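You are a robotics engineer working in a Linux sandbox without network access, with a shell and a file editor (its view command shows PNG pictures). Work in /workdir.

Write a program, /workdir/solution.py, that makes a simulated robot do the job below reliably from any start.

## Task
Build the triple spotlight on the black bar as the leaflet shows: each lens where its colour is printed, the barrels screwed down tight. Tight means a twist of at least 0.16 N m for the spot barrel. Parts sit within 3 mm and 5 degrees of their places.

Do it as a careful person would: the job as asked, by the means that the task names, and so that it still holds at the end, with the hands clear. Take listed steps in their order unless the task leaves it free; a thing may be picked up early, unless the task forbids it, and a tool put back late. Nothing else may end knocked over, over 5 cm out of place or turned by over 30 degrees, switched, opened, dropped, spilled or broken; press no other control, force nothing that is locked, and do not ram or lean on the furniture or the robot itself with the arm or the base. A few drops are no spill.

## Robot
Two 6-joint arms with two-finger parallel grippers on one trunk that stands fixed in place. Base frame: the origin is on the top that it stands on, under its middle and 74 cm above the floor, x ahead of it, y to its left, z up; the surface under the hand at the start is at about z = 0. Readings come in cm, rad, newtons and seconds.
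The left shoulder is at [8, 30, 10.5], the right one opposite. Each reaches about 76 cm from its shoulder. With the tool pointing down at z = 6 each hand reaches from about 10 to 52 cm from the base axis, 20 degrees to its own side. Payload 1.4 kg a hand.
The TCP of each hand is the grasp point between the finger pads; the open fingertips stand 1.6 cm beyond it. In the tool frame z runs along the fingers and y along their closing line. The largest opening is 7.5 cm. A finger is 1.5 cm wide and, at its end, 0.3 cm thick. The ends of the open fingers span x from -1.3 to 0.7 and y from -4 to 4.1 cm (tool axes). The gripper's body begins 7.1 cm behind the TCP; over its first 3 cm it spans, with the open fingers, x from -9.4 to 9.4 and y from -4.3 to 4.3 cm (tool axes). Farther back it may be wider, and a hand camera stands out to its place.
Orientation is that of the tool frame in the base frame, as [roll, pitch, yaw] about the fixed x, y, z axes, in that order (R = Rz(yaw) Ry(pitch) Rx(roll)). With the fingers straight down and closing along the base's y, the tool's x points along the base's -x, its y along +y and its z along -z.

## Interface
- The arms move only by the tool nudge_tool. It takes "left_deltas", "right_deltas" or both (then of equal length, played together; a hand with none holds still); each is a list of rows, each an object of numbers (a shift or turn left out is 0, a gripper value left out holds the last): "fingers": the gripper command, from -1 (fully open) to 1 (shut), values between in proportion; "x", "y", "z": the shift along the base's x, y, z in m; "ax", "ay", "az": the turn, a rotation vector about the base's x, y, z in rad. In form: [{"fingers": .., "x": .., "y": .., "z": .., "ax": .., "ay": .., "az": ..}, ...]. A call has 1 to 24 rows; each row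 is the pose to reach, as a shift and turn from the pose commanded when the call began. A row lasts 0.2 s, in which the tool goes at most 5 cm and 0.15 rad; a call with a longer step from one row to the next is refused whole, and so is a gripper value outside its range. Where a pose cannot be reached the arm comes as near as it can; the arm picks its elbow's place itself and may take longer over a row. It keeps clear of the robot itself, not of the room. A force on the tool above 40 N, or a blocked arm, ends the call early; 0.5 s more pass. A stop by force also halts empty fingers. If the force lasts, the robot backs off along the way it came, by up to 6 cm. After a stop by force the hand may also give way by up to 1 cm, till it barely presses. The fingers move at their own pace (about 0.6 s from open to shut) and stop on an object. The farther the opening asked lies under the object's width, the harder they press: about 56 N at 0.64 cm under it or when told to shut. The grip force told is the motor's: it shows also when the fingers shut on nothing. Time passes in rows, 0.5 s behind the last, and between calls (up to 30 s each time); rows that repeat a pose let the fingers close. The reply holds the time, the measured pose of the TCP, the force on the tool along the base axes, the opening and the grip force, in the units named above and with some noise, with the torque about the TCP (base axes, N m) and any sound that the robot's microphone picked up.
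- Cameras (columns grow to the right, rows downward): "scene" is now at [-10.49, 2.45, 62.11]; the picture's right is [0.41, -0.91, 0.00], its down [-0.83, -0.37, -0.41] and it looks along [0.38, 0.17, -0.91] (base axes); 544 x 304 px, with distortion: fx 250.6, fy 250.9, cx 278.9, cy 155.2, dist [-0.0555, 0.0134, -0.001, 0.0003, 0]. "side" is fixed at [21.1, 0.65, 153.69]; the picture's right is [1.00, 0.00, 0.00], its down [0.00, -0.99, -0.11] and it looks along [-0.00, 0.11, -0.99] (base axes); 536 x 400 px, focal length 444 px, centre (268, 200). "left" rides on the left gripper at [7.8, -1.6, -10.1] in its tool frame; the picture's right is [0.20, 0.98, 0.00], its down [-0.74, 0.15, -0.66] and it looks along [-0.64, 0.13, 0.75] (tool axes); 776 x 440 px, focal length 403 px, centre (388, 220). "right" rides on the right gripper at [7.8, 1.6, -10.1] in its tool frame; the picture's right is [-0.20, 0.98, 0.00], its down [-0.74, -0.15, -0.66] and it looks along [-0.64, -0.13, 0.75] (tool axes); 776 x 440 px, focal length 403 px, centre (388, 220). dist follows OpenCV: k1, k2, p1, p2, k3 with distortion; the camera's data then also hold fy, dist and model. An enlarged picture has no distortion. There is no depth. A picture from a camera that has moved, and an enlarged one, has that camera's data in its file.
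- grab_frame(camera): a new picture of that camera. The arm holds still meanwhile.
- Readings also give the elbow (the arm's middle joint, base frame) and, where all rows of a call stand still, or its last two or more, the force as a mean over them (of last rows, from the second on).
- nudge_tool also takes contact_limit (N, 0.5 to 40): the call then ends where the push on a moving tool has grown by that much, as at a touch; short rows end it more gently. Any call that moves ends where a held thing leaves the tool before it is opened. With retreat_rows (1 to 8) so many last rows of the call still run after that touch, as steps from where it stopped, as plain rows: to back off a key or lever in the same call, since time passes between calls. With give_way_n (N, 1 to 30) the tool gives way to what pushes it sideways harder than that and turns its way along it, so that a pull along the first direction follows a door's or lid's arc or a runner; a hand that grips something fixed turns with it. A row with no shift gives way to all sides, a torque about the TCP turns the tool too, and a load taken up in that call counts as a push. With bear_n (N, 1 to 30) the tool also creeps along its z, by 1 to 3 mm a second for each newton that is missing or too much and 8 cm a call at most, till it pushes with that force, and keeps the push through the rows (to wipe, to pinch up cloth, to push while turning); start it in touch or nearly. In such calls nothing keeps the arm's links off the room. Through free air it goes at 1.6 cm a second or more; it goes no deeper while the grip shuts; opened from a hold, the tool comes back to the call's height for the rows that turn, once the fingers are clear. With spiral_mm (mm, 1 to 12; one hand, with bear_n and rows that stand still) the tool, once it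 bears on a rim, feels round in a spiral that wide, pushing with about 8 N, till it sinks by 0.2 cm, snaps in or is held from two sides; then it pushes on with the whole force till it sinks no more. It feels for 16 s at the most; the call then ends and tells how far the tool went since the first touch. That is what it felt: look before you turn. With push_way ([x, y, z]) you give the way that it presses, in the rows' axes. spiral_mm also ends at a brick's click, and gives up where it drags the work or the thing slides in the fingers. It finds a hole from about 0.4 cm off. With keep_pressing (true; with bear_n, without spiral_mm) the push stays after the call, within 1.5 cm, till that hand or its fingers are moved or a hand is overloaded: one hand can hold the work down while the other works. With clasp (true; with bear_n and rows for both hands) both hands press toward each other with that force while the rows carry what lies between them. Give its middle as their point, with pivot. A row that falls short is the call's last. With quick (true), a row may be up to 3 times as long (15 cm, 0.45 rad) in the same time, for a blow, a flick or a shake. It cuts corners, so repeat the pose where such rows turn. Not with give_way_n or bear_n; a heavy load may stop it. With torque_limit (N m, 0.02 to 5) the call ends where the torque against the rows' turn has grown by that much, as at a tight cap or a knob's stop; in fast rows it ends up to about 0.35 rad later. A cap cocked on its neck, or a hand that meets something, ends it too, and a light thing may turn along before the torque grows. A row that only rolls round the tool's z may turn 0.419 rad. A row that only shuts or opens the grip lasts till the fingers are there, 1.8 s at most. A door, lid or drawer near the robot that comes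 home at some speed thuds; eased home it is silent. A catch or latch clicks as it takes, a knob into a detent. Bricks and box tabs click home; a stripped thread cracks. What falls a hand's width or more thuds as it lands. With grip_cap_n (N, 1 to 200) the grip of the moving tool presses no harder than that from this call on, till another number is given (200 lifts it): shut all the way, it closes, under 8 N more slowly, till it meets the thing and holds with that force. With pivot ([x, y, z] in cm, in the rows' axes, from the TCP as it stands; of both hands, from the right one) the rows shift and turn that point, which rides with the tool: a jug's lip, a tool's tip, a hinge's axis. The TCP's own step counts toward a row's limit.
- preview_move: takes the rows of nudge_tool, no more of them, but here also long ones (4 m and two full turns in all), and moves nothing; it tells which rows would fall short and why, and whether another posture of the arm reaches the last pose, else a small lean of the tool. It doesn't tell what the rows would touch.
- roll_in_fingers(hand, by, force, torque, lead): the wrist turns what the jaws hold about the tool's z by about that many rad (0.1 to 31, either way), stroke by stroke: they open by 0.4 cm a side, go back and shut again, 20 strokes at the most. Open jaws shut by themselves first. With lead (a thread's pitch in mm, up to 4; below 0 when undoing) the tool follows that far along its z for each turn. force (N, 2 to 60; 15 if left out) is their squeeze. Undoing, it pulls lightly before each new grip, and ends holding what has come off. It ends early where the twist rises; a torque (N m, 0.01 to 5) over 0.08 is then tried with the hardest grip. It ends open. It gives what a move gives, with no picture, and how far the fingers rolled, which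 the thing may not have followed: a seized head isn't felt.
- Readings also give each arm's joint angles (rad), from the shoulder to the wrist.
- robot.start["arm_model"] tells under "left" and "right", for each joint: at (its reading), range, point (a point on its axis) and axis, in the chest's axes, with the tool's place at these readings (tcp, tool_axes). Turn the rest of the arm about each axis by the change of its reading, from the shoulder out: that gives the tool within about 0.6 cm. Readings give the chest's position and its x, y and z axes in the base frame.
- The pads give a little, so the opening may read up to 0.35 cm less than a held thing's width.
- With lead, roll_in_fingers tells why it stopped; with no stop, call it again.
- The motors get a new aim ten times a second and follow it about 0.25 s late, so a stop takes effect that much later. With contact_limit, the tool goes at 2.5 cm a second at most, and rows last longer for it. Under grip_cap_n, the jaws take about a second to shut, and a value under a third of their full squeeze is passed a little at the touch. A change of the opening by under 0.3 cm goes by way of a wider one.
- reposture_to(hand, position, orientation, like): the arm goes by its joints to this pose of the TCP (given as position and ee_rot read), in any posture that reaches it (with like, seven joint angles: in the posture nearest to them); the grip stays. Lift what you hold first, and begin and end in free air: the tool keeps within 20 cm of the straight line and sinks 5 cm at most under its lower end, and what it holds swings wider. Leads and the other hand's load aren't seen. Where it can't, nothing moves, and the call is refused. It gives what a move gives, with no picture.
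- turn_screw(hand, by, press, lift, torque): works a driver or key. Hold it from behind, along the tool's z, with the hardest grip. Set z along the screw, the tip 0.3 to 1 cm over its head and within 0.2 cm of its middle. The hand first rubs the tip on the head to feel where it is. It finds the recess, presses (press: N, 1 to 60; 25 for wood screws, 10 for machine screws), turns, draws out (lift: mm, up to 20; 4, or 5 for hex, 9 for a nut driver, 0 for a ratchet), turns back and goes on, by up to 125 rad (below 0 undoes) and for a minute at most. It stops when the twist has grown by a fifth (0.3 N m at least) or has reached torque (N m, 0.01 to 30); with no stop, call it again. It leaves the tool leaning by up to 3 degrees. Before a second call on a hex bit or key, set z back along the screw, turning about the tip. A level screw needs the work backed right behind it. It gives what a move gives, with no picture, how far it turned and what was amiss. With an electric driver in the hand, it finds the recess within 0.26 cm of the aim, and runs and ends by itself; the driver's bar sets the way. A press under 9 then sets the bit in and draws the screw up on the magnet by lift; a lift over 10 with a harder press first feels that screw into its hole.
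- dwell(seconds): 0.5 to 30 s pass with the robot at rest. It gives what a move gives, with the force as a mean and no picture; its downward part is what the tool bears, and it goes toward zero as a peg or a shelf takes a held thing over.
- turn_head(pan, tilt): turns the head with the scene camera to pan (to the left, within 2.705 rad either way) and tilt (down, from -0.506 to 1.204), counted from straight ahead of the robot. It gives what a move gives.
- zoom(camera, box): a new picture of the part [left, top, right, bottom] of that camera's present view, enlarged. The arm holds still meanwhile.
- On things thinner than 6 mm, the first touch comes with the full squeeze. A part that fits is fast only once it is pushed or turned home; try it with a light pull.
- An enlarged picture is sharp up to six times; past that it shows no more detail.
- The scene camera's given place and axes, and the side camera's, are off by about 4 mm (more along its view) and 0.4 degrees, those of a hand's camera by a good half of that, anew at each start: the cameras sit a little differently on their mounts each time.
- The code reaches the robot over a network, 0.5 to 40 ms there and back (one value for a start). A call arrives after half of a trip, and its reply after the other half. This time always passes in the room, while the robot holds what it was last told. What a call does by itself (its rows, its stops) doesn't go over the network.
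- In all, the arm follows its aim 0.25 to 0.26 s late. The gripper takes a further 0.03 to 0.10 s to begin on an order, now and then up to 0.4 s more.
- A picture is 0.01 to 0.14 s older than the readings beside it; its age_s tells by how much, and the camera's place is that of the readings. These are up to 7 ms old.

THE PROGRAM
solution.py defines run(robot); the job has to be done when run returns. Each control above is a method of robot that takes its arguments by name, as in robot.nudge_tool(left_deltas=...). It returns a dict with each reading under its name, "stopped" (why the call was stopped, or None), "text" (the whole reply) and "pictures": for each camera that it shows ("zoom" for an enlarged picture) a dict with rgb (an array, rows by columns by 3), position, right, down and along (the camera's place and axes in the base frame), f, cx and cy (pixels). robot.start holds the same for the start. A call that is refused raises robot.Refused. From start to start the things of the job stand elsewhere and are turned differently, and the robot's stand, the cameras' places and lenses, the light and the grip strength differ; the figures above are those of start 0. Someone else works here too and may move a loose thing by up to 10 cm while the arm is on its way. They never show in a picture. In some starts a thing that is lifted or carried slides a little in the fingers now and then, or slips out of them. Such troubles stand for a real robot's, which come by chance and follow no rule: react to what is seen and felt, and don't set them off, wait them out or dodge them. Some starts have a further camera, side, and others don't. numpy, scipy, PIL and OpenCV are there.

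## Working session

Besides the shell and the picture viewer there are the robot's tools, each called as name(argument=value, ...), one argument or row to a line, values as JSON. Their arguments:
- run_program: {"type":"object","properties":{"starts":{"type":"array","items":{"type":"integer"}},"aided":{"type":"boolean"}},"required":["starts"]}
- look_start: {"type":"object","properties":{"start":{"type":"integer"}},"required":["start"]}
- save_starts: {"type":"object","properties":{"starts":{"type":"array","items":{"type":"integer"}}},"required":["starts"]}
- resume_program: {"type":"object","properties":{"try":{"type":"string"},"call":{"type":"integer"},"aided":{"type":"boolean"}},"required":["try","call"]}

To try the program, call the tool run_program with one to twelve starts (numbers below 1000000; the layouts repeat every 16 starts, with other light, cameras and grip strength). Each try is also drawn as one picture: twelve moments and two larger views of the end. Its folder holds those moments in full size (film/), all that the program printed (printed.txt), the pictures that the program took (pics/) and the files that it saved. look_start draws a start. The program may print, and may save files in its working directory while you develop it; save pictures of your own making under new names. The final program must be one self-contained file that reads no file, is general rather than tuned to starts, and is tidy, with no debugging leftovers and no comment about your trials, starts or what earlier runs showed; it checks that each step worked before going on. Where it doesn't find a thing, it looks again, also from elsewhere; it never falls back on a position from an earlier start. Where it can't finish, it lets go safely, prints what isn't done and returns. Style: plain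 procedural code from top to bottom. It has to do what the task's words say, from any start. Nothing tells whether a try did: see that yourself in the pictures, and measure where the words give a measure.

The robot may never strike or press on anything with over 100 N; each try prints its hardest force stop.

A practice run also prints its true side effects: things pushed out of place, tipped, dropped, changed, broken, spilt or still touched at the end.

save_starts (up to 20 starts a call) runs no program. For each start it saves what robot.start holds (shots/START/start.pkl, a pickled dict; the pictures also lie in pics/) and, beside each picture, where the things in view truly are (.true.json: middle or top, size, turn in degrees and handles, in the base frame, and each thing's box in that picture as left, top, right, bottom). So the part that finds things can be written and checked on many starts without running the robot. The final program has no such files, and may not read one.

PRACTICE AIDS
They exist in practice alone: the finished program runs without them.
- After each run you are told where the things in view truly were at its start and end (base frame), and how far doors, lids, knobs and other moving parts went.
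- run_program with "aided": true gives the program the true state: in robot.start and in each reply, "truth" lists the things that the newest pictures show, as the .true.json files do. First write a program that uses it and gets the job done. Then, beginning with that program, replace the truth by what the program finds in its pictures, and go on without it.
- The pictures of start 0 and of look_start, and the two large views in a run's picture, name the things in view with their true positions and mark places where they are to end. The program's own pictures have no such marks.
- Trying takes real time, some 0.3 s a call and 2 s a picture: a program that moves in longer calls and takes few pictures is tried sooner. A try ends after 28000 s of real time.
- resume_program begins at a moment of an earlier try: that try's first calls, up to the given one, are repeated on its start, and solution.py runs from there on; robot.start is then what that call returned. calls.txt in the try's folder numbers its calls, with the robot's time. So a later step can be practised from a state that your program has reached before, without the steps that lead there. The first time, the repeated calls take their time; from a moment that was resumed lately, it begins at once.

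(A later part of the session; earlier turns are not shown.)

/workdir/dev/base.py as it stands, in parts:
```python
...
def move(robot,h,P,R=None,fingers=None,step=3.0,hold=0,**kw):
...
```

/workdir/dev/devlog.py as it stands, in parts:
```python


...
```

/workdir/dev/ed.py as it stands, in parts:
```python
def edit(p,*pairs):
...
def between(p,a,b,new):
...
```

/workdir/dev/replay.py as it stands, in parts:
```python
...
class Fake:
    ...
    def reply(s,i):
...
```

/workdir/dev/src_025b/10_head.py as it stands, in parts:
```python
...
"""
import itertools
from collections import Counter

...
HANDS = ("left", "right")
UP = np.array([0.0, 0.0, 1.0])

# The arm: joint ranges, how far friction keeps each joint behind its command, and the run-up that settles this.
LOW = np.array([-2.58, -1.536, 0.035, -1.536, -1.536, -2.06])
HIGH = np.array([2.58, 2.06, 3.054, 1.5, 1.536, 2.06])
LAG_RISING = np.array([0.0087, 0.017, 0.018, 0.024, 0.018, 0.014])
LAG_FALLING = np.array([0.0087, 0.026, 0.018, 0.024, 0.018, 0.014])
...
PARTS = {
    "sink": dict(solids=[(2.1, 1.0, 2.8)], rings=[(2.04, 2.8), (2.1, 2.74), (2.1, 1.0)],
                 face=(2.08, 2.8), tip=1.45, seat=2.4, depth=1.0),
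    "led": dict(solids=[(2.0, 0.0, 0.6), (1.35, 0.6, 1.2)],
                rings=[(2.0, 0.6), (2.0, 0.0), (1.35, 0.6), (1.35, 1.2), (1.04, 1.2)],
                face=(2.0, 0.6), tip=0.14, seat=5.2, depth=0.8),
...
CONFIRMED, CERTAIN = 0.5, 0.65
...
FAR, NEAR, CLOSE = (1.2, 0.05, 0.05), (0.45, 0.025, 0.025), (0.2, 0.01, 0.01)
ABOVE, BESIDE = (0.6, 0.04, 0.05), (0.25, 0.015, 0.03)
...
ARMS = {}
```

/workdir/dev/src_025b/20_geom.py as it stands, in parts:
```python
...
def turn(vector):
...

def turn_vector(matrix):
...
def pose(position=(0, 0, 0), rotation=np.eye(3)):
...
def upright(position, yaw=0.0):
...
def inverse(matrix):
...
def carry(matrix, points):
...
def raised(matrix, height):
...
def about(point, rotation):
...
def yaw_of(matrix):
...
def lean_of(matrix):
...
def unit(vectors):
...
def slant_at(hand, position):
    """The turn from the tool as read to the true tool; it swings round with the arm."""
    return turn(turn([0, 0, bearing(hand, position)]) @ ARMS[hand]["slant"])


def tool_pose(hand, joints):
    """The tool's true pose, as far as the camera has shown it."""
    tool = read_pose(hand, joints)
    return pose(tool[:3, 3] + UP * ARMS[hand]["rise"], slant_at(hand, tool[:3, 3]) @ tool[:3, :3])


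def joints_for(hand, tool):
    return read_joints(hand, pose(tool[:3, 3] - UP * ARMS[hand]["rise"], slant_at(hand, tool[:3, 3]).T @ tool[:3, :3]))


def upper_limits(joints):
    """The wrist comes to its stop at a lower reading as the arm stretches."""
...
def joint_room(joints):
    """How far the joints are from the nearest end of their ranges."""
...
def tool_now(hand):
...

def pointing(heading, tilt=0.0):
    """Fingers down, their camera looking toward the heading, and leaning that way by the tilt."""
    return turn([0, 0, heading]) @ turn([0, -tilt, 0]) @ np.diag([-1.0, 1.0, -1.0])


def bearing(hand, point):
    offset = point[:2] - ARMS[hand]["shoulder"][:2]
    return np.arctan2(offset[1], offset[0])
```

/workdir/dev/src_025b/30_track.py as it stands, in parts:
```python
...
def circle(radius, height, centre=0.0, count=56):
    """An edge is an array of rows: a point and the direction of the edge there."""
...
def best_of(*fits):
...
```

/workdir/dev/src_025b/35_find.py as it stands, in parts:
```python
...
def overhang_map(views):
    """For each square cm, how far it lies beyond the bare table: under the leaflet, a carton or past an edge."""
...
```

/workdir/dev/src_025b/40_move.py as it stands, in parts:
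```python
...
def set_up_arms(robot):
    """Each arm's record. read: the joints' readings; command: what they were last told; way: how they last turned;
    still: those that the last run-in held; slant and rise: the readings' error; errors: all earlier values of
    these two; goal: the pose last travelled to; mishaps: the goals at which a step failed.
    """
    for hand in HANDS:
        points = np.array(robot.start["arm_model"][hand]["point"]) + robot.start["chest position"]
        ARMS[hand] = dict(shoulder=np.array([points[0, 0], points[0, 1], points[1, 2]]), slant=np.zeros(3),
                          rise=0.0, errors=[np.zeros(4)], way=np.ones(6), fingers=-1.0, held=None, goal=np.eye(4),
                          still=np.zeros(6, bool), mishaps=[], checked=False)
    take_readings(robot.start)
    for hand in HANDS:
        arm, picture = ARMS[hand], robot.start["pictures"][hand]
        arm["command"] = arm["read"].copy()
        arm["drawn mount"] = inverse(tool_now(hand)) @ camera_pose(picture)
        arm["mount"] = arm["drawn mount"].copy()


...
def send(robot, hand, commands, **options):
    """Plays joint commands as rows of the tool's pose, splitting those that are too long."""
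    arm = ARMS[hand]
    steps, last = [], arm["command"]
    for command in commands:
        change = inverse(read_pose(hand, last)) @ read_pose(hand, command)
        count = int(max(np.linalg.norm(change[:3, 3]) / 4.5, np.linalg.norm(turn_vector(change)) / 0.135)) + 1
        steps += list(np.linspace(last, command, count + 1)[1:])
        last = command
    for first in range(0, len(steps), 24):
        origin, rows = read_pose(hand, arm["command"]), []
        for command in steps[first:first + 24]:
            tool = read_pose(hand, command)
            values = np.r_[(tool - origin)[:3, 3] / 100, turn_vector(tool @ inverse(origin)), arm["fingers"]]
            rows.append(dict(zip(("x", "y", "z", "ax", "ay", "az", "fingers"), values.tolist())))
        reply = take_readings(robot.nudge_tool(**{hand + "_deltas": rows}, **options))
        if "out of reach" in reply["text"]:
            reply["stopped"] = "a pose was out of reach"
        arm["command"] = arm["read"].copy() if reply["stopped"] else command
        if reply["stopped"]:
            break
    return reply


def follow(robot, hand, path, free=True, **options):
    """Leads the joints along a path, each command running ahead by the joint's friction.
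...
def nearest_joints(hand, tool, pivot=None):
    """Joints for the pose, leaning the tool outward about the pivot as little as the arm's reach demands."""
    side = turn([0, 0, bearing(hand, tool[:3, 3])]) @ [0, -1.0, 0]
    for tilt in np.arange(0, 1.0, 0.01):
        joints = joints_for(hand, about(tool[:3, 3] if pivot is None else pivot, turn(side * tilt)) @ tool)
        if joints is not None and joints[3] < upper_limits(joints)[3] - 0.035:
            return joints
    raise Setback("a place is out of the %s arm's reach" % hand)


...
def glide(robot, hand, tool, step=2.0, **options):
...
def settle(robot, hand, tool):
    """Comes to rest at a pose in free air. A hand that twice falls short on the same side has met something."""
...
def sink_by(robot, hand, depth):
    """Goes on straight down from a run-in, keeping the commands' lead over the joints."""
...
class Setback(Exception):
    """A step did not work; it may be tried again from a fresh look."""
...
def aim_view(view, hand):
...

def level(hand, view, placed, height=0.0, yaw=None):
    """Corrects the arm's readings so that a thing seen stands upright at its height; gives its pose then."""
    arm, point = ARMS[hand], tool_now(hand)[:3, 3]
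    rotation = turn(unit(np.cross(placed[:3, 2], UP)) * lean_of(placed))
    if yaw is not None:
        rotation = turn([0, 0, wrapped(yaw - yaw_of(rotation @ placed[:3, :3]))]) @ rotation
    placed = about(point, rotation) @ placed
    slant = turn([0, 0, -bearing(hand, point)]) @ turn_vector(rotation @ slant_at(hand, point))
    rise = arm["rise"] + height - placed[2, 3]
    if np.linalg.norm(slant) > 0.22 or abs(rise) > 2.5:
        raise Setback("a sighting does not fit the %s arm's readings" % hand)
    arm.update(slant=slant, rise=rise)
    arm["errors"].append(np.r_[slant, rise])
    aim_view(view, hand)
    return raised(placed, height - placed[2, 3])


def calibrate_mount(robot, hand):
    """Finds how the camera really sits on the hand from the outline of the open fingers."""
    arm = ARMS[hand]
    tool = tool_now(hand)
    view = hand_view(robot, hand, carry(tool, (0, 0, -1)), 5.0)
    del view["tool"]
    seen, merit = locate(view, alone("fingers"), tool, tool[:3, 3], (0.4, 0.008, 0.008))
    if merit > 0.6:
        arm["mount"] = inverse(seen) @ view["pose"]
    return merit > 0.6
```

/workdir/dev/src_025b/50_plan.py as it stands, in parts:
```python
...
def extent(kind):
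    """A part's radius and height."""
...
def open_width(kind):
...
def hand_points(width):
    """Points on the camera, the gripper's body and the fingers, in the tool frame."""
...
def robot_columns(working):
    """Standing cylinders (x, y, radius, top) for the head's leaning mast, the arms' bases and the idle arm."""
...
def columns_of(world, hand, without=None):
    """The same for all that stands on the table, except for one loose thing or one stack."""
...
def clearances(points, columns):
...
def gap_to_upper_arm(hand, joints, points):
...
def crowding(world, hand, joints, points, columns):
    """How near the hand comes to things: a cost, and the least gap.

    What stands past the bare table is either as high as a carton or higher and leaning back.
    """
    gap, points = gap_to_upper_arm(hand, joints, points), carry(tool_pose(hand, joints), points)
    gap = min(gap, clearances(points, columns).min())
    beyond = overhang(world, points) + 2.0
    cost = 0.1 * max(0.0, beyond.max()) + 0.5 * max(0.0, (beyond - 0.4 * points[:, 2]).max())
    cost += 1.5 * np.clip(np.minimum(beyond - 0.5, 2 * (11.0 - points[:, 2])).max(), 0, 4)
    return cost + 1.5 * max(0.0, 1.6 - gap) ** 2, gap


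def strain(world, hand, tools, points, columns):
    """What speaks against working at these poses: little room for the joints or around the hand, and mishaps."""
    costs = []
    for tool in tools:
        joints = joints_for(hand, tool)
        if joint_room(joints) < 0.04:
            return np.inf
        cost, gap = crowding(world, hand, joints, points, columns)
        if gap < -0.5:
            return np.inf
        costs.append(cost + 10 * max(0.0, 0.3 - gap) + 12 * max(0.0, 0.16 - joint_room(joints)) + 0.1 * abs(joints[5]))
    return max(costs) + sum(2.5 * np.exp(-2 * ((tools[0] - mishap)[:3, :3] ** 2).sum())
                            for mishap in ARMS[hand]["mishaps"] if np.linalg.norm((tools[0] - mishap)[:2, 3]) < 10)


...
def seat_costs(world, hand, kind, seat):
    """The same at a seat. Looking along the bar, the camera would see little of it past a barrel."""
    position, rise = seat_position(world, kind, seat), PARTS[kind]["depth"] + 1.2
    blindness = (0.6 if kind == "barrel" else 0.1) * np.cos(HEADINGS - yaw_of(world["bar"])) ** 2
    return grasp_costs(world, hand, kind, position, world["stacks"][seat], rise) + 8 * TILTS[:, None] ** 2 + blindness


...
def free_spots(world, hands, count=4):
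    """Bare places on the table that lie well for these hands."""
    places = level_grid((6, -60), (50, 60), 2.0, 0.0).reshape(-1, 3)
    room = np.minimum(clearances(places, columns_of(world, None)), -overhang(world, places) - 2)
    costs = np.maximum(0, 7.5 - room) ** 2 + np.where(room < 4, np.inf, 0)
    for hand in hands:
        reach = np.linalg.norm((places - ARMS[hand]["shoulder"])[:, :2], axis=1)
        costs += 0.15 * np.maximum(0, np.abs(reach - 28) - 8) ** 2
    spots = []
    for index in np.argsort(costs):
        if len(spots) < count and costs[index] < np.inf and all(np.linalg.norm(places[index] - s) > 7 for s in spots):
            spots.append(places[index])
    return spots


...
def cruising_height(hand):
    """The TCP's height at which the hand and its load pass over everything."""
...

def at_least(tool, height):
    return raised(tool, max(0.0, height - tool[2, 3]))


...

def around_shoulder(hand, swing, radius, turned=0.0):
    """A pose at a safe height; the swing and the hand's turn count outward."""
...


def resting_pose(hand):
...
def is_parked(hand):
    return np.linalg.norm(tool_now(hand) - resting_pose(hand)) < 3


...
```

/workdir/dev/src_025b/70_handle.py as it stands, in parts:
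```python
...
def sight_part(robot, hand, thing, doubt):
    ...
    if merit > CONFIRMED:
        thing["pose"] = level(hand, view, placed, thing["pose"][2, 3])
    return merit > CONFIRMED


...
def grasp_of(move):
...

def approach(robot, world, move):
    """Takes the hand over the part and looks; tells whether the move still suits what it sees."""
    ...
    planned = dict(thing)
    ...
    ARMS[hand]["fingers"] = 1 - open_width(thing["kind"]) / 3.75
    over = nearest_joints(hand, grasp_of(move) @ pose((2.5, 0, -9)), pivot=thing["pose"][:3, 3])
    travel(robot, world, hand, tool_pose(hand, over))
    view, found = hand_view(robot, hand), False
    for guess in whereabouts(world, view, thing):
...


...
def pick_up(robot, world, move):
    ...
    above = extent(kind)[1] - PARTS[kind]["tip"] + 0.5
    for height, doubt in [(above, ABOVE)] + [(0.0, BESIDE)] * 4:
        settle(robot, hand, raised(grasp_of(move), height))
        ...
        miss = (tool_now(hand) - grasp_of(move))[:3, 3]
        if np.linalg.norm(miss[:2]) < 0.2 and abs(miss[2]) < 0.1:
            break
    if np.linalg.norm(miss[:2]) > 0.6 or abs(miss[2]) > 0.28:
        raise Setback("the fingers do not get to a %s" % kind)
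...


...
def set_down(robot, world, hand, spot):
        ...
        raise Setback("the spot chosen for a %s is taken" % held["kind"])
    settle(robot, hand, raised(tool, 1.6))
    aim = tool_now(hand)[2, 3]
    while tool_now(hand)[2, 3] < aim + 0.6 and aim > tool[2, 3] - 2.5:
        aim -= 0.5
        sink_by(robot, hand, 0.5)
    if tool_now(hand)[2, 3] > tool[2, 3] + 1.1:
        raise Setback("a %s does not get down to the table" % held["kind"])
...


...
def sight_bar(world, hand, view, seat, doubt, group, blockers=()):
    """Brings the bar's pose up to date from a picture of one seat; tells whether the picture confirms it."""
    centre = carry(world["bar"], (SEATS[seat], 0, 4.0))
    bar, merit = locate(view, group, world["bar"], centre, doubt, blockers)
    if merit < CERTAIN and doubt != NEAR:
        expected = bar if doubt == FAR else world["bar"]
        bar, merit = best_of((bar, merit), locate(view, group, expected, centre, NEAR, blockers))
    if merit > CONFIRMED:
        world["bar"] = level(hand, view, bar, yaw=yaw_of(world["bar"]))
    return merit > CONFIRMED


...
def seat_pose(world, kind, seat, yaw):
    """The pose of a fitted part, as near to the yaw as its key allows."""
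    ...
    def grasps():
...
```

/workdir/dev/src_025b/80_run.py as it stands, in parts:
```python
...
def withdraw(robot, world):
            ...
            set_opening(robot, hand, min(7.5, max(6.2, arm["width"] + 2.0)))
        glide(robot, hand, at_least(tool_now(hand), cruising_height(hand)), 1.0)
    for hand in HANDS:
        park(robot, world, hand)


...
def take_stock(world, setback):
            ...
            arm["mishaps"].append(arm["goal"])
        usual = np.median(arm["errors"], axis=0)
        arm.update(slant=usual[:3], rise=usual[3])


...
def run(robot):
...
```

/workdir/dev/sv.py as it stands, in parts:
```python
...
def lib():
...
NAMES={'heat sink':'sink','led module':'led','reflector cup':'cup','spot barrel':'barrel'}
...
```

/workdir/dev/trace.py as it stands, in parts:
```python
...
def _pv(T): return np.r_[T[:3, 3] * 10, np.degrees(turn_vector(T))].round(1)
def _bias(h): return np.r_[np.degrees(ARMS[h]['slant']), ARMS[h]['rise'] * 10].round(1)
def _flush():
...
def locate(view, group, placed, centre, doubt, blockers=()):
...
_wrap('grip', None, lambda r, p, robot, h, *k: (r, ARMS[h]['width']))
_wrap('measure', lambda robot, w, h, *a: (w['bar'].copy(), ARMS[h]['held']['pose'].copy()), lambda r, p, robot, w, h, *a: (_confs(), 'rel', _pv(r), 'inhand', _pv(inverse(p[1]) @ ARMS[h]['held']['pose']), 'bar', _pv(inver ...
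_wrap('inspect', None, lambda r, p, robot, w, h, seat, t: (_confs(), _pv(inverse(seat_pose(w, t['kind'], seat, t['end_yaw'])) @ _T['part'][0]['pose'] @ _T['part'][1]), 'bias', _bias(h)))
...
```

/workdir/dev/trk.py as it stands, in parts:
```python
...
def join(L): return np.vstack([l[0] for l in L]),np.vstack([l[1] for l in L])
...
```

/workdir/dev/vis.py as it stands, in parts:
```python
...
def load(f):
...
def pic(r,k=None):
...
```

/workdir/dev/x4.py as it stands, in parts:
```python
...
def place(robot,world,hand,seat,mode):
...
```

```bash
cd /workdir/dev && cat /tmp/rp1.txt /tmp/rp2.txt; python3 - <<'E'
from ed import *
edit('src/10_head.py',
('''# The arm: joint ranges, how far friction keeps each joint behind its command, and the run-up that settles this.
LOW = np.array([-2.58, -1.536, 0.035, -1.536, -1.536, -2.06])''',
'''# The arm: joint ranges (the elbow is kept bent), how far friction keeps each joint behind its command,
# and the run-up that settles this.
LOW = np.array([-2.58, -1.536, 0.62, -1.536, -1.536, -2.06])'''))
edit('src/20_geom.py',
('''@ ARMS[hand]["slant"])''','''@ ARMS[hand]["slant"])'''),
('''    return pose(tool[:3, 3] + UP * ARMS[hand]["rise"], slant_at(hand, tool[:3, 3]) @ tool[:3, :3])
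''','''    position = tool[:3, 3] + ARMS[hand]["shift"]
    return pose(position, slant_at(hand, position) @ tool[:3, :3])
'''),
('''pose(tool[:3, 3] - UP * ARMS[hand]["rise"], ''','''pose(tool[:3, 3] - ARMS[hand]["shift"], '''),
('''def pointing(heading, tilt=0.0):''','''def square_under(hand):
    return tuple(4.0 * np.round(tool_now(hand)[:2, 3] / 4.0))


def expect_error(hand, place):
    """Takes the readings' error to be like those that the camera has shown near this place."""
    arm = ARMS[hand]
    if arm["errors"]:
        weights = (1 + ((np.array(list(arm["errors"])) - place[:2]) ** 2).sum(1) / 36) ** -2
        arm["shift"], arm["slant"] = np.average(list(arm["errors"].values()), axis=0, weights=weights)


def pointing(heading, tilt=0.0):'''),
('''def bearing(hand, point):''','''def reach_of(hand, points):
    return np.linalg.norm((points - ARMS[hand]["shoulder"])[..., :2], axis=-1)


def bearing(hand, point):'''))
edit('src/40_move.py',
('''    still: those that the last run-in held; slant and rise: the readings' error; errors: all earlier values of
    these two; goal: the pose last travelled to; mishaps: the goals at which a step failed.
''','''    still: those that the last run-in held; shift and slant: the readings' error; errors: these two as last seen over
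    each square of the table; goal: the pose last travelled to; mishaps: the goals at which a step failed.
'''),
('''        ARMS[hand] = dict(shoulder=np.array([points[0, 0], points[0, 1], points[1, 2]]), slant=np.zeros(3),
                          rise=0.0, errors=[np.zeros(4)], way=np.ones(6), fingers=-1.0, held=None, goal=np.eye(4),
''','''        ARMS[hand] = dict(shoulder=np.array([points[0, 0], points[0, 1], points[1, 2]]), shift=np.zeros(3),
                          slant=np.zeros(3), errors={}, way=np.ones(6), fingers=-1.0, held=None, goal=np.eye(4),
'''),
('''        if "out of reach" in reply["text"]:
            reply["stopped"] = "a pose was out of reach"
''',''),
('''        if joints is not None and joints[3] < upper_limits(joints)[3] - 0.035:
''','''        if joints is not None and min(joints[2] - LOW[2], upper_limits(joints)[3] - joints[3]) > 0.035:
'''))
between('src/40_move.py','def level(','def calibrate_mount','''def level(hand, view, placed, known, fixed=False):
    """Corrects the arm's readings so that a thing seen stands upright at its known height; gives its pose then.

    For a fixed thing, its known place and yaw count as well.
    """
    arm, point = ARMS[hand], tool_now(hand)[:3, 3]
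    rotation = known[:3, :3] @ placed[:3, :3].T if fixed else turn(unit(np.cross(placed[:3, 2], UP)) * lean_of(placed))
    placed = about(point, rotation) @ placed
    step = (known - placed)[:3, 3] * (1.0 if fixed else UP)
    slant = turn([0, 0, -bearing(hand, point + step)]) @ turn_vector(rotation @ slant_at(hand, point))
    if np.linalg.norm(slant) > 0.25 or np.linalg.norm(arm["shift"] + step) > 5.0:
        raise Setback("a sighting does not fit the %s arm's readings" % hand)
    arm.update(shift=arm["shift"] + step, slant=slant)
    arm["errors"][square_under(hand)] = arm["shift"], slant
    aim_view(view, hand)
    return pose(step) @ placed


''')
edit('src/50_plan.py',
('''    What stands past the bare table is either as high as a carton or higher and leaning back.
    """
''','''    What stands past the bare table is either as high as a carton or higher and leaning back.
    Nothing is known of the room behind the arms, so the elbow is to stay out of it.
    """
'''),
('''    return cost + 1.5 * max(0.0, 1.6 - gap) ** 2, gap
''','''    cost += 0.5 * max(0.0, -np.cos(joints[0]) * (2.0 + 26.4 * np.sin(joints[1])) - 3.0)
    return cost + 1.5 * max(0.0, 1.6 - gap) ** 2, gap
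'''),
('''        costs.append(cost + 10 * max(0.0, 0.3 - gap) + 12 * max(0.0, 0.16 - joint_room(joints)) + 0.1 * abs(joints[5]))
''','''        cost += 10 * max(0.0, 0.3 - gap) + 12 * max(0.0, 0.16 - joint_room(joints))
        costs.append(cost + 2 * max(0.0, 1.0 - joints[2]) + 0.1 * abs(joints[5]))
'''),
('''(0.6 if kind == "barrel" else 0.1)''','''(0.6 if kind == "barrel" else 0.25)'''),
('''        reach = np.linalg.norm((places - ARMS[hand]["shoulder"])[:, :2], axis=1)
        costs += 0.15 * np.maximum(0, np.abs(reach - 28) - 8) ** 2
''','''        costs += 0.15 * np.maximum(0, np.abs(reach_of(hand, places) - 28) - 8) ** 2
'''))
between('src/50_plan.py','def at_least(','def around_shoulder','''def aloft(hand, tool, height):
    """Joints for a pose raised to at least this height. Near its base the hand swings outward from the wrist."""
    for _ in range(3):
        tool = raised(tool, max(0.0, height - tool[2, 3]))
        joints = nearest_joints(hand, tool, carry(tool, (0, 0, -24 if reach_of(hand, tool[:3, 3]) < 24 else 0)))
        tool = tool_pose(hand, joints)
    return joints


def climb(hand, tool):
    """The way from a pose up to cruising height."""
    top = max(tool[2, 3], cruising_height(hand))
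    return [aloft(hand, tool, height) for height in np.linspace(tool[2, 3], top, int((top - tool[2, 3]) / 1.5) + 2)]


def swing_over(hand, start, end, radius, roll):
    """A way between two postures at cruising height. While the arm swings it is drawn in, and the hand may be rolled."""
    stops, path = [start], []
    for tool in (tool_pose(hand, start), tool_pose(hand, end)):
        inward = turn([0, 0, bearing(hand, tool[:3, 3])]) @ [min(0.0, radius - reach_of(hand, tool[:3, 3])), 0, 0]
        joints = aloft(hand, pose(inward) @ tool, cruising_height(hand))
        stops.append(joints if roll is None else np.r_[joints[:4], 0.0, roll])
    for first, last in zip(stops, stops[1:] + [end]):
        length = np.linalg.norm((tool_pose(hand, last) - tool_pose(hand, first))[:3, 3])
        for joints in np.linspace(first, last, int(max(length / 3.2, np.abs(last - first).max() / 0.11)) + 2)[1:]:
            path.append(aloft(hand, tool_pose(hand, joints), cruising_height(hand)))
    return path


def travel(robot, world, hand, tool):
    """Rises, swings over on the clearest way and comes down to the pose."""
    up = climb(hand, tool_now(hand))
    expect_error(hand, tool[:3, 3])
    down, ways = climb(hand, tool)[::-1], []
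    points, columns = hand_points(7.5), columns_of(world, hand)
    for radius, roll in itertools.product((99, 44, 38, 32, 26, 20, 15), (None, -1.5, 1.5)):
        with contextlib.suppress(Setback):
            ways.append(swing_over(hand, up[-1], down[0], radius, roll))

    def trouble(way):
        return sum(crowding(world, hand, joints, points, columns)[0] ** 2 + (0.02 if joint_room(joints) > 0.02 else 5)
                   for joints in way)

    if not ways:
        raise Setback("there is no way for the %s arm" % hand)
    ARMS[hand]["goal"] = tool
    follow(robot, hand, up[1:] + min(ways, key=trouble) + down[1:])


''')
edit('src/10_head.py',('import itertools\n','import contextlib\nimport itertools\n'))
edit('src/70_handle.py',
('''level(hand, view, placed, thing["pose"][2, 3])''','''level(hand, view, placed, thing["pose"])'''),
('''def approach(robot, world, move):''','''def overlook(world, move):
    """A pose well above the grasp that shows the part: the farther back the better, if there is room."""
    hand, thing = move["hand"], move["thing"]
    points, columns, options = hand_points(open_width(thing["kind"])), columns_of(world, hand), []
    for back, height in ((2.5, 9.0), (0.0, 9.0), (0.0, 6.5)):
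        with contextlib.suppress(Setback):
            joints = nearest_joints(hand, grasp_of(move) @ pose((back, 0, -height)), pivot=thing["pose"][:3, 3])
            options.append((crowding(world, hand, joints, points, columns)[0] + 0.4 * len(options), joints))
    if not options:
        raise Setback("there is no room above a %s" % thing["kind"])
    return tool_pose(hand, min(options, key=lambda option: option[0])[1])


def approach(robot, world, move):'''),
('''    over = nearest_joints(hand, grasp_of(move) @ pose((2.5, 0, -9)), pivot=thing["pose"][:3, 3])
    travel(robot, world, hand, tool_pose(hand, over))
''','''    travel(robot, world, hand, overlook(world, move))
'''),
('''[(0.0, BESIDE)] * 4:''','''[(0.3, BESIDE)] * 4:'''),
('''        if np.linalg.norm(miss[:2]) < 0.2 and abs(miss[2]) < 0.1:
            break
''','''        if np.linalg.norm(miss[:2]) < 0.2 and -0.1 < miss[2] < 0.7:
            break
    for _ in range(2):
        if miss[2] > 0.1 and np.linalg.norm(miss[:2]) < 0.6:
            sink_by(robot, hand, miss[2])
            miss = (tool_now(hand) - grasp_of(move))[:3, 3]
'''),
('''    settle(robot, hand, raised(tool, 1.6))''','''    settle(robot, hand, raised(tool, 2.4))'''),
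('''tool[2, 3] - 2.5:''','''tool[2, 3] - 3.0:'''),
('''tool[2, 3] + 1.1:''','''tool[2, 3] + 1.9:'''),
('''    """Brings the bar's pose up to date from a picture of one seat; tells whether the picture confirms it."""
''','''    """Corrects the arm's readings by the bar in a picture of one seat; tells whether the picture shows it."""
'''),
('''    if merit < CERTAIN and doubt != NEAR:
        expected = bar if doubt == FAR else world["bar"]
        bar, merit = best_of((bar, merit), locate(view, group, expected, centre, NEAR, blockers))
    if merit > CONFIRMED:
        world["bar"] = level(hand, view, bar, yaw=yaw_of(world["bar"]))
''','''    for expected, doubt in ((world["bar"], NEAR), (bar, FAR)):
        if merit < CERTAIN:
            bar, merit = best_of((bar, merit), locate(view, group, expected, centre, doubt, blockers))
    if merit > CONFIRMED:
        level(hand, view, bar, world["bar"], fixed=True)
'''))
edit('src/80_run.py',
('''        glide(robot, hand, at_least(tool_now(hand), cruising_height(hand)), 1.0)
''','''        follow(robot, hand, climb(hand, tool_now(hand)))
'''),
('''        usual = np.median(arm["errors"], axis=0)
        arm.update(slant=usual[:3], rise=usual[3])
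''','''            arm["errors"].pop(square_under(hand), None)
'''))
E
grep -n "rise\"\|at_least\|glide(" ../src/*.py; sed -i "s/np.r_\[np.degrees(ARMS\[h\]\['slant'\]), ARMS\[h\]\['rise'\] \* 10\]/np.r_[np.degrees(ARMS[h]['slant']), ARMS[h]['shift'] * 10]/; s/, 'bar', _pv(inverse(p\[0\]) @ w\['bar'\])\[:2\]//" trace.py; grep -n "_bias(h): \|'measure'" trace.py | cut -c1-200
```

```text
Looking again, as a cup was lost from sight.
Looking again, as the fingers do not get to a cup.
Looking again, as a place is out of the right arm's reach.
Looking again, as a place is out of the right arm's reach.
Looking again, as a place is out of the right arm's reach.
Looking again, as a place is out of the right arm's reach.
Looking again, as a place is out of the right arm's reach.
Looking again, as a place is out of the right arm's reach.
Looking again, as a place is out of the right arm's reach.
The hands could not be cleared, as a place is out of the right arm's reach.
Not done: lens at seat 3, barrel at seat 1, barrel at seat 2, barrel at seat 3, tightening at seat 1, tightening at seat 2, tightening at seat 3
runs/025_start93 calls 656 of 657 box mismatches 0 views 165 cpu 182
Looking again, as the fingers do not get to a lens.
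The spotlight is built and its barrels are tight.
runs/025_start83 calls 799 of 800 box mismatches 0 views 240 cpu 192
../src/40_move.py:104:def glide(robot, hand, tool, step=2.0, **options):
../src/40_move.py:176:    glide(robot, hand, raised(tool_now(hand), height), 0.8)
../src/70_handle.py:227:    glide(robot, hand, fitting_pose(world, hand, seat, 3.5), 0.5)
../src/80_run.py:8:            glide(robot, hand, around_shoulder(hand, swing, 22.0), 3.0)
9:def _bias(h): return np.r_[np.degrees(ARMS[h]['slant']), ARMS[h]['shift'] * 10].round(1)
63:_wrap('measure', lambda robot, w, h, *a: (w['bar'].copy(), ARMS[h]['held']['pose'].copy()), lambda r, p, robot, w, h, *a: (_confs(), 'rel', _pv(r), 'inhand', _pv(inverse(p[1]) @ ARMS[h]['held']['po
```

```bash
cd /workdir/dev && python3 - <<'E'
from ed import *
edit('src/70_handle.py',
('''    for expected, doubt in ((world["bar"], NEAR), (bar, FAR)):
        if merit < CERTAIN:
            bar, merit = best_of((bar, merit), locate(view, group, expected, centre, doubt, blockers))
''','''    if merit < CERTAIN and doubt != NEAR:
        guesses = [world["bar"], bar] if doubt == FAR else [world["bar"]]
        bar, merit = best_of((bar, merit), *[locate(view, group, guess, centre, NEAR, blockers) for guess in guesses])
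'''))
edit('src/50_plan.py',
('''    return np.linalg.norm(tool_now(hand) - resting_pose(hand)) < 3
''','''    return np.abs(ARMS[hand]["read"] - aloft(hand, resting_pose(hand), 0.0)).max() < 0.15
'''))
E
cat > mock.py <<'E'
"""mock.py seed layouts...: runs the program on a kinematic stand-in and checks the paths."""
import os; os.environ['OMP_NUM_THREADS']=os.environ['OPENBLAS_NUM_THREADS']='1'
from sv import *
import pickle,time,multiprocessing as mp
np.set_printoptions(precision=1,suppress=True,linewidth=200); cv2.setNumThreads(1)
D=pickle.load(open('/tmp/surveys.pkl','rb'))
def one(a):
    seed,s=a; L=lib(); globals().update(L); S=D[s]; rng=np.random.default_rng(seed*100+s); t0=time.time(); out=[]; W={}; worst={}
    class R:
        start=dict(S['start'],pictures={k:pic(S['start'],k) for k in S['start']['pictures']})
        class Refused(Exception): pass
    def note(k,v,what):
        if v<worst.get(k,(99,))[0]: worst[k]=(v,what)
    def send(robot,h,commands,**o):
        A=ARMS[h]; f=sys._getframe(1); names=[]
        while f and len(names)<4: names.append(f.f_code.co_name); f=f.f_back
        what='%s %s %s'%(h[0],W.get('move',''),'<'.join(n for n in names if n not in('follow','run','one','glide')))
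        for c in commands:
            d=c-A['read']; j=np.where(d>LAG_RISING,c-LAG_RISING,np.where(d<-LAG_FALLING,c+LAG_FALLING,A['read'])); A['read']=j
            if 'w' not in W or not W['w']['loose']: continue
            w=W['w']; pts=hand_points(A['width']); T=tool_pose(h,j); P=carry(T,pts)
            note('arm',gap_to_upper_arm(h,j,pts),what); note('body',clearances(P,np.array(robot_columns(h))).min(),what)
            note('room',10*joint_room(j),what)
            e=A['shoulder']+turn([0,0,j[0]])@[2+26.4*np.sin(j[1]),0,0]
            note('rack',np.hypot(max(0,e[0]+1),max(0,43-abs(e[1]))),what)
            if 'travel' in names or 'withdraw' in names:
                C=columns_of(w,h)[len(robot_columns(h)):]
                if T[2,3]>5.5+7*(abs(clearances(T[None,:3,3]*[1,1,0],C)[0])<1 ): note('things',clearances(P,C).min(),what)
                if A['held'] and T[2,3]>8: note('load',clearances(carry(T@A['held']['pose'],circle(extent(A['held']['kind'])[0],0)[:,:3]),C).min(),what)
            for t in S['truth']:
                if 'carton' in t['name']: note('carton',(np.abs(carry(inverse(upright(t['centre'],np.radians(t['yaw']))),P))-np.array(t['size'])/2).max(1).min(),what)
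        A['command']=commands[-1]; A['width']=A['held']['width'] if A['held'] else 3.75*(1-A['fingers']); W['calls']=W.get('calls',0)+1
        W['rows']=W.get('rows',0)+len(commands)
        if names[0]=='sink_by':
            floor=W.get('floor')
            if A['held'] and floor is not None:
                z=(tool_now(h)@A['held']['pose'])[2,3]
                if z<floor: A['read']=nearest_joints(h,raised(tool_now(h),floor-z))
        return dict(stopped=None,text='')
    def survey(robot,w):
        W['w']=w
        if w['bar'] is not None: return
        w.update(overhang=overhang_map(S['tiles']),colours=['amber','white','blue'])
        for t in S['truth']:
            P=upright([*t['centre'][:2]+rng.normal(size=2)*0.4,0],np.radians(t.get('yaw',0)))
            if t['name']=='ceiling bar': w['bar']=P
            elif (t['name'] in NAMES or t['name'].endswith('lens')) and t['centre'][:2]!=[43.8,-28.0]: w['loose'].append(dict(kind=NAMES.get(t['name'],'lens'),colour=t['name'].split()[0] if t['name'].endswith('lens') else None,pose=P,relays=0))
        for h in HANDS: ARMS[h]['errors']={(0,0):(rng.normal(size=3)*0.4,rng.normal(size=3)*[0.03,0.06,0.03])}; expect_error(h,np.zeros(3))
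    def grip(robot,h,kind,f=0): ARMS[h]['width']=2*extent(kind)[0]; return True
    def measure(robot,w,h,seat,doubt=0):
        H=ARMS[h]['held']; W['floor']=PARTS[H['kind']]['seat']+0.5*(H['kind']=='barrel'); return inverse(seat_pose(w,H['kind'],seat,H['end_yaw']))@tool_now(h)@H['pose']
    ap=approach
    def approach_(robot,w,m):
        W['move']='%s(%.0f,%.0f)t%g'%(m['thing']['kind'],*m['thing']['pose'][:2,3],m['tilt']); W['floor']=0
        out.append('%s%s%.1f'%(m['hand'][0],'' if m['spot'] is None else '>',m['cost'])); return ap(robot,w,m)
    def stroke(robot,h,grasps,snug):
        follow(robot,h,[nearest_joints(h,g) for g in grasps+grasps[::-1]]); W['move']='screw'
        return 1.0 if max(t for t,k in zip(W['w']['turned'],W['w']['tight']) if not k)>14 else 0
    L.update(send=send,survey=survey,grip=grip,measure=measure,approach=approach_,stroke=stroke,sweep=lambda *a:[],calibrate_mount=lambda *a:True,hand_view=lambda *a:{},
             whereabouts=lambda w,v,t:[t['pose']],sight_part=lambda *a:True,parts_near=lambda *a:[],inspect=lambda r,w,h,s,t:w['stacks'][s].append(t['kind']),
             strike_off_strays=lambda *a:0,find_bar=lambda *a:(0,0),print=lambda x:out.append('['+x+' @'+W.get('move','')+']') if 'built' not in x else 0)
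    run(R)
    lim=dict(arm=0.6,body=0.6,room=0.1,rack=7.5,things=1.0,load=1.0,carton=1.5)
    return '%d %.0fs rows %d %s\n'%(s,time.time()-t0,W['rows'],' '.join(out))+''.join('      %s %.1f %s\n'%(k,*v) for k,v in worst.items() if v[0]<lim[k])
if __name__=='__main__':
    with mp.Pool(2) as p:
        for r in p.imap(one,[(int(sys.argv[1]),int(a)) for a in sys.argv[2:] or D]): print(r,end='',flush=True)
E
ls /tmp/surveys.pkl; cat /tmp/rp1.txt /tmp/rp2.txt | grep calls; timeout 570 python3 mock.py 0 16 22 27 18
```

```text
/tmp/surveys.pkl
runs/025_start93 calls 656 of 657 box mismatches 0 views 165 cpu 182
runs/025_start83 calls 799 of 800 box mismatches 0 views 240 cpu 192
16 114s rows 3369 l0.2 l0.3 l0.9 l0.2 l0.2 l0.4 l0.1 l0.1 l0.2 r0.1 l0.1 r0.2 r0.8 r1.6 l2.8
      things 0.8 l sink(15,44)t0 travel<approach<approach_
22 140s rows 3550 r0.1 l0.3 l1.1 r0.1 l0.4 r6.9 l0.4 l1.4 l>5.8 r0.0 r0.1 r0.4 r1.5 r0.8 r2.5 r2.7
      arm 0.6 l cup(17,28)t-0.65 travel<set_down<next_step
      things 0.8 l led(20,-14)t0 travel<park<make_way
27 140s rows 3654 l0.4 r1.2 l3.9 r0.1 l0.2 l0.9 l0.1 r0.2 r0.2 r0.1 r0.8 r>14.6 r0.1 r0.8 r1.0 r1.3
      arm 0.0 r lens(1,-20)t-0.65 travel<set_down<next_step
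      body -2.6 r lens(1,-20)t-0.65 travel<set_down<next_step
      rack 7.4 r lens(1,-20)t-0.65 travel<set_down<next_step
      things 0.8 l led(11,12)t0 travel<park<make_way
18 115s rows 3525 l0.6 l0.8 l2.4 l0.9 l1.0 r1.1 l0.8 l1.2 l2.6 r0.2 r1.0 r>3.4 l1.4 r1.0 l2.3 r2.4
      things 0.8 l led(47,42)t0.2 travel<approach<approach_
```

```bash
cd /workdir; ls; wc -l src/*; cat build.sh; ps aux | grep python | head
```

```text
build.sh
dev
mont.py
pics
runs
shots
solution.py
src
start0
  102 src/10_head.py
  138 src/20_geom.py
  289 src/30_track.py
  150 src/35_find.py
  250 src/40_move.py
  271 src/50_plan.py
  171 src/60_map.py
  340 src/70_handle.py
  112 src/80_run.py
 1823 total
#!/bin/bash
cd /workdir
if [ "$1" = final ]; then cat src/*.py > solution.py; else cat src/*.py dev/devlog.py dev/trace.py $@ > solution.py; fi
python3 -c "import ast;ast.parse(open('/workdir/solution.py').read())" && wc -l solution.py
agent     9463  0.0  0.0   4320  2664 ?        S    19:54   0:00 grep python
```

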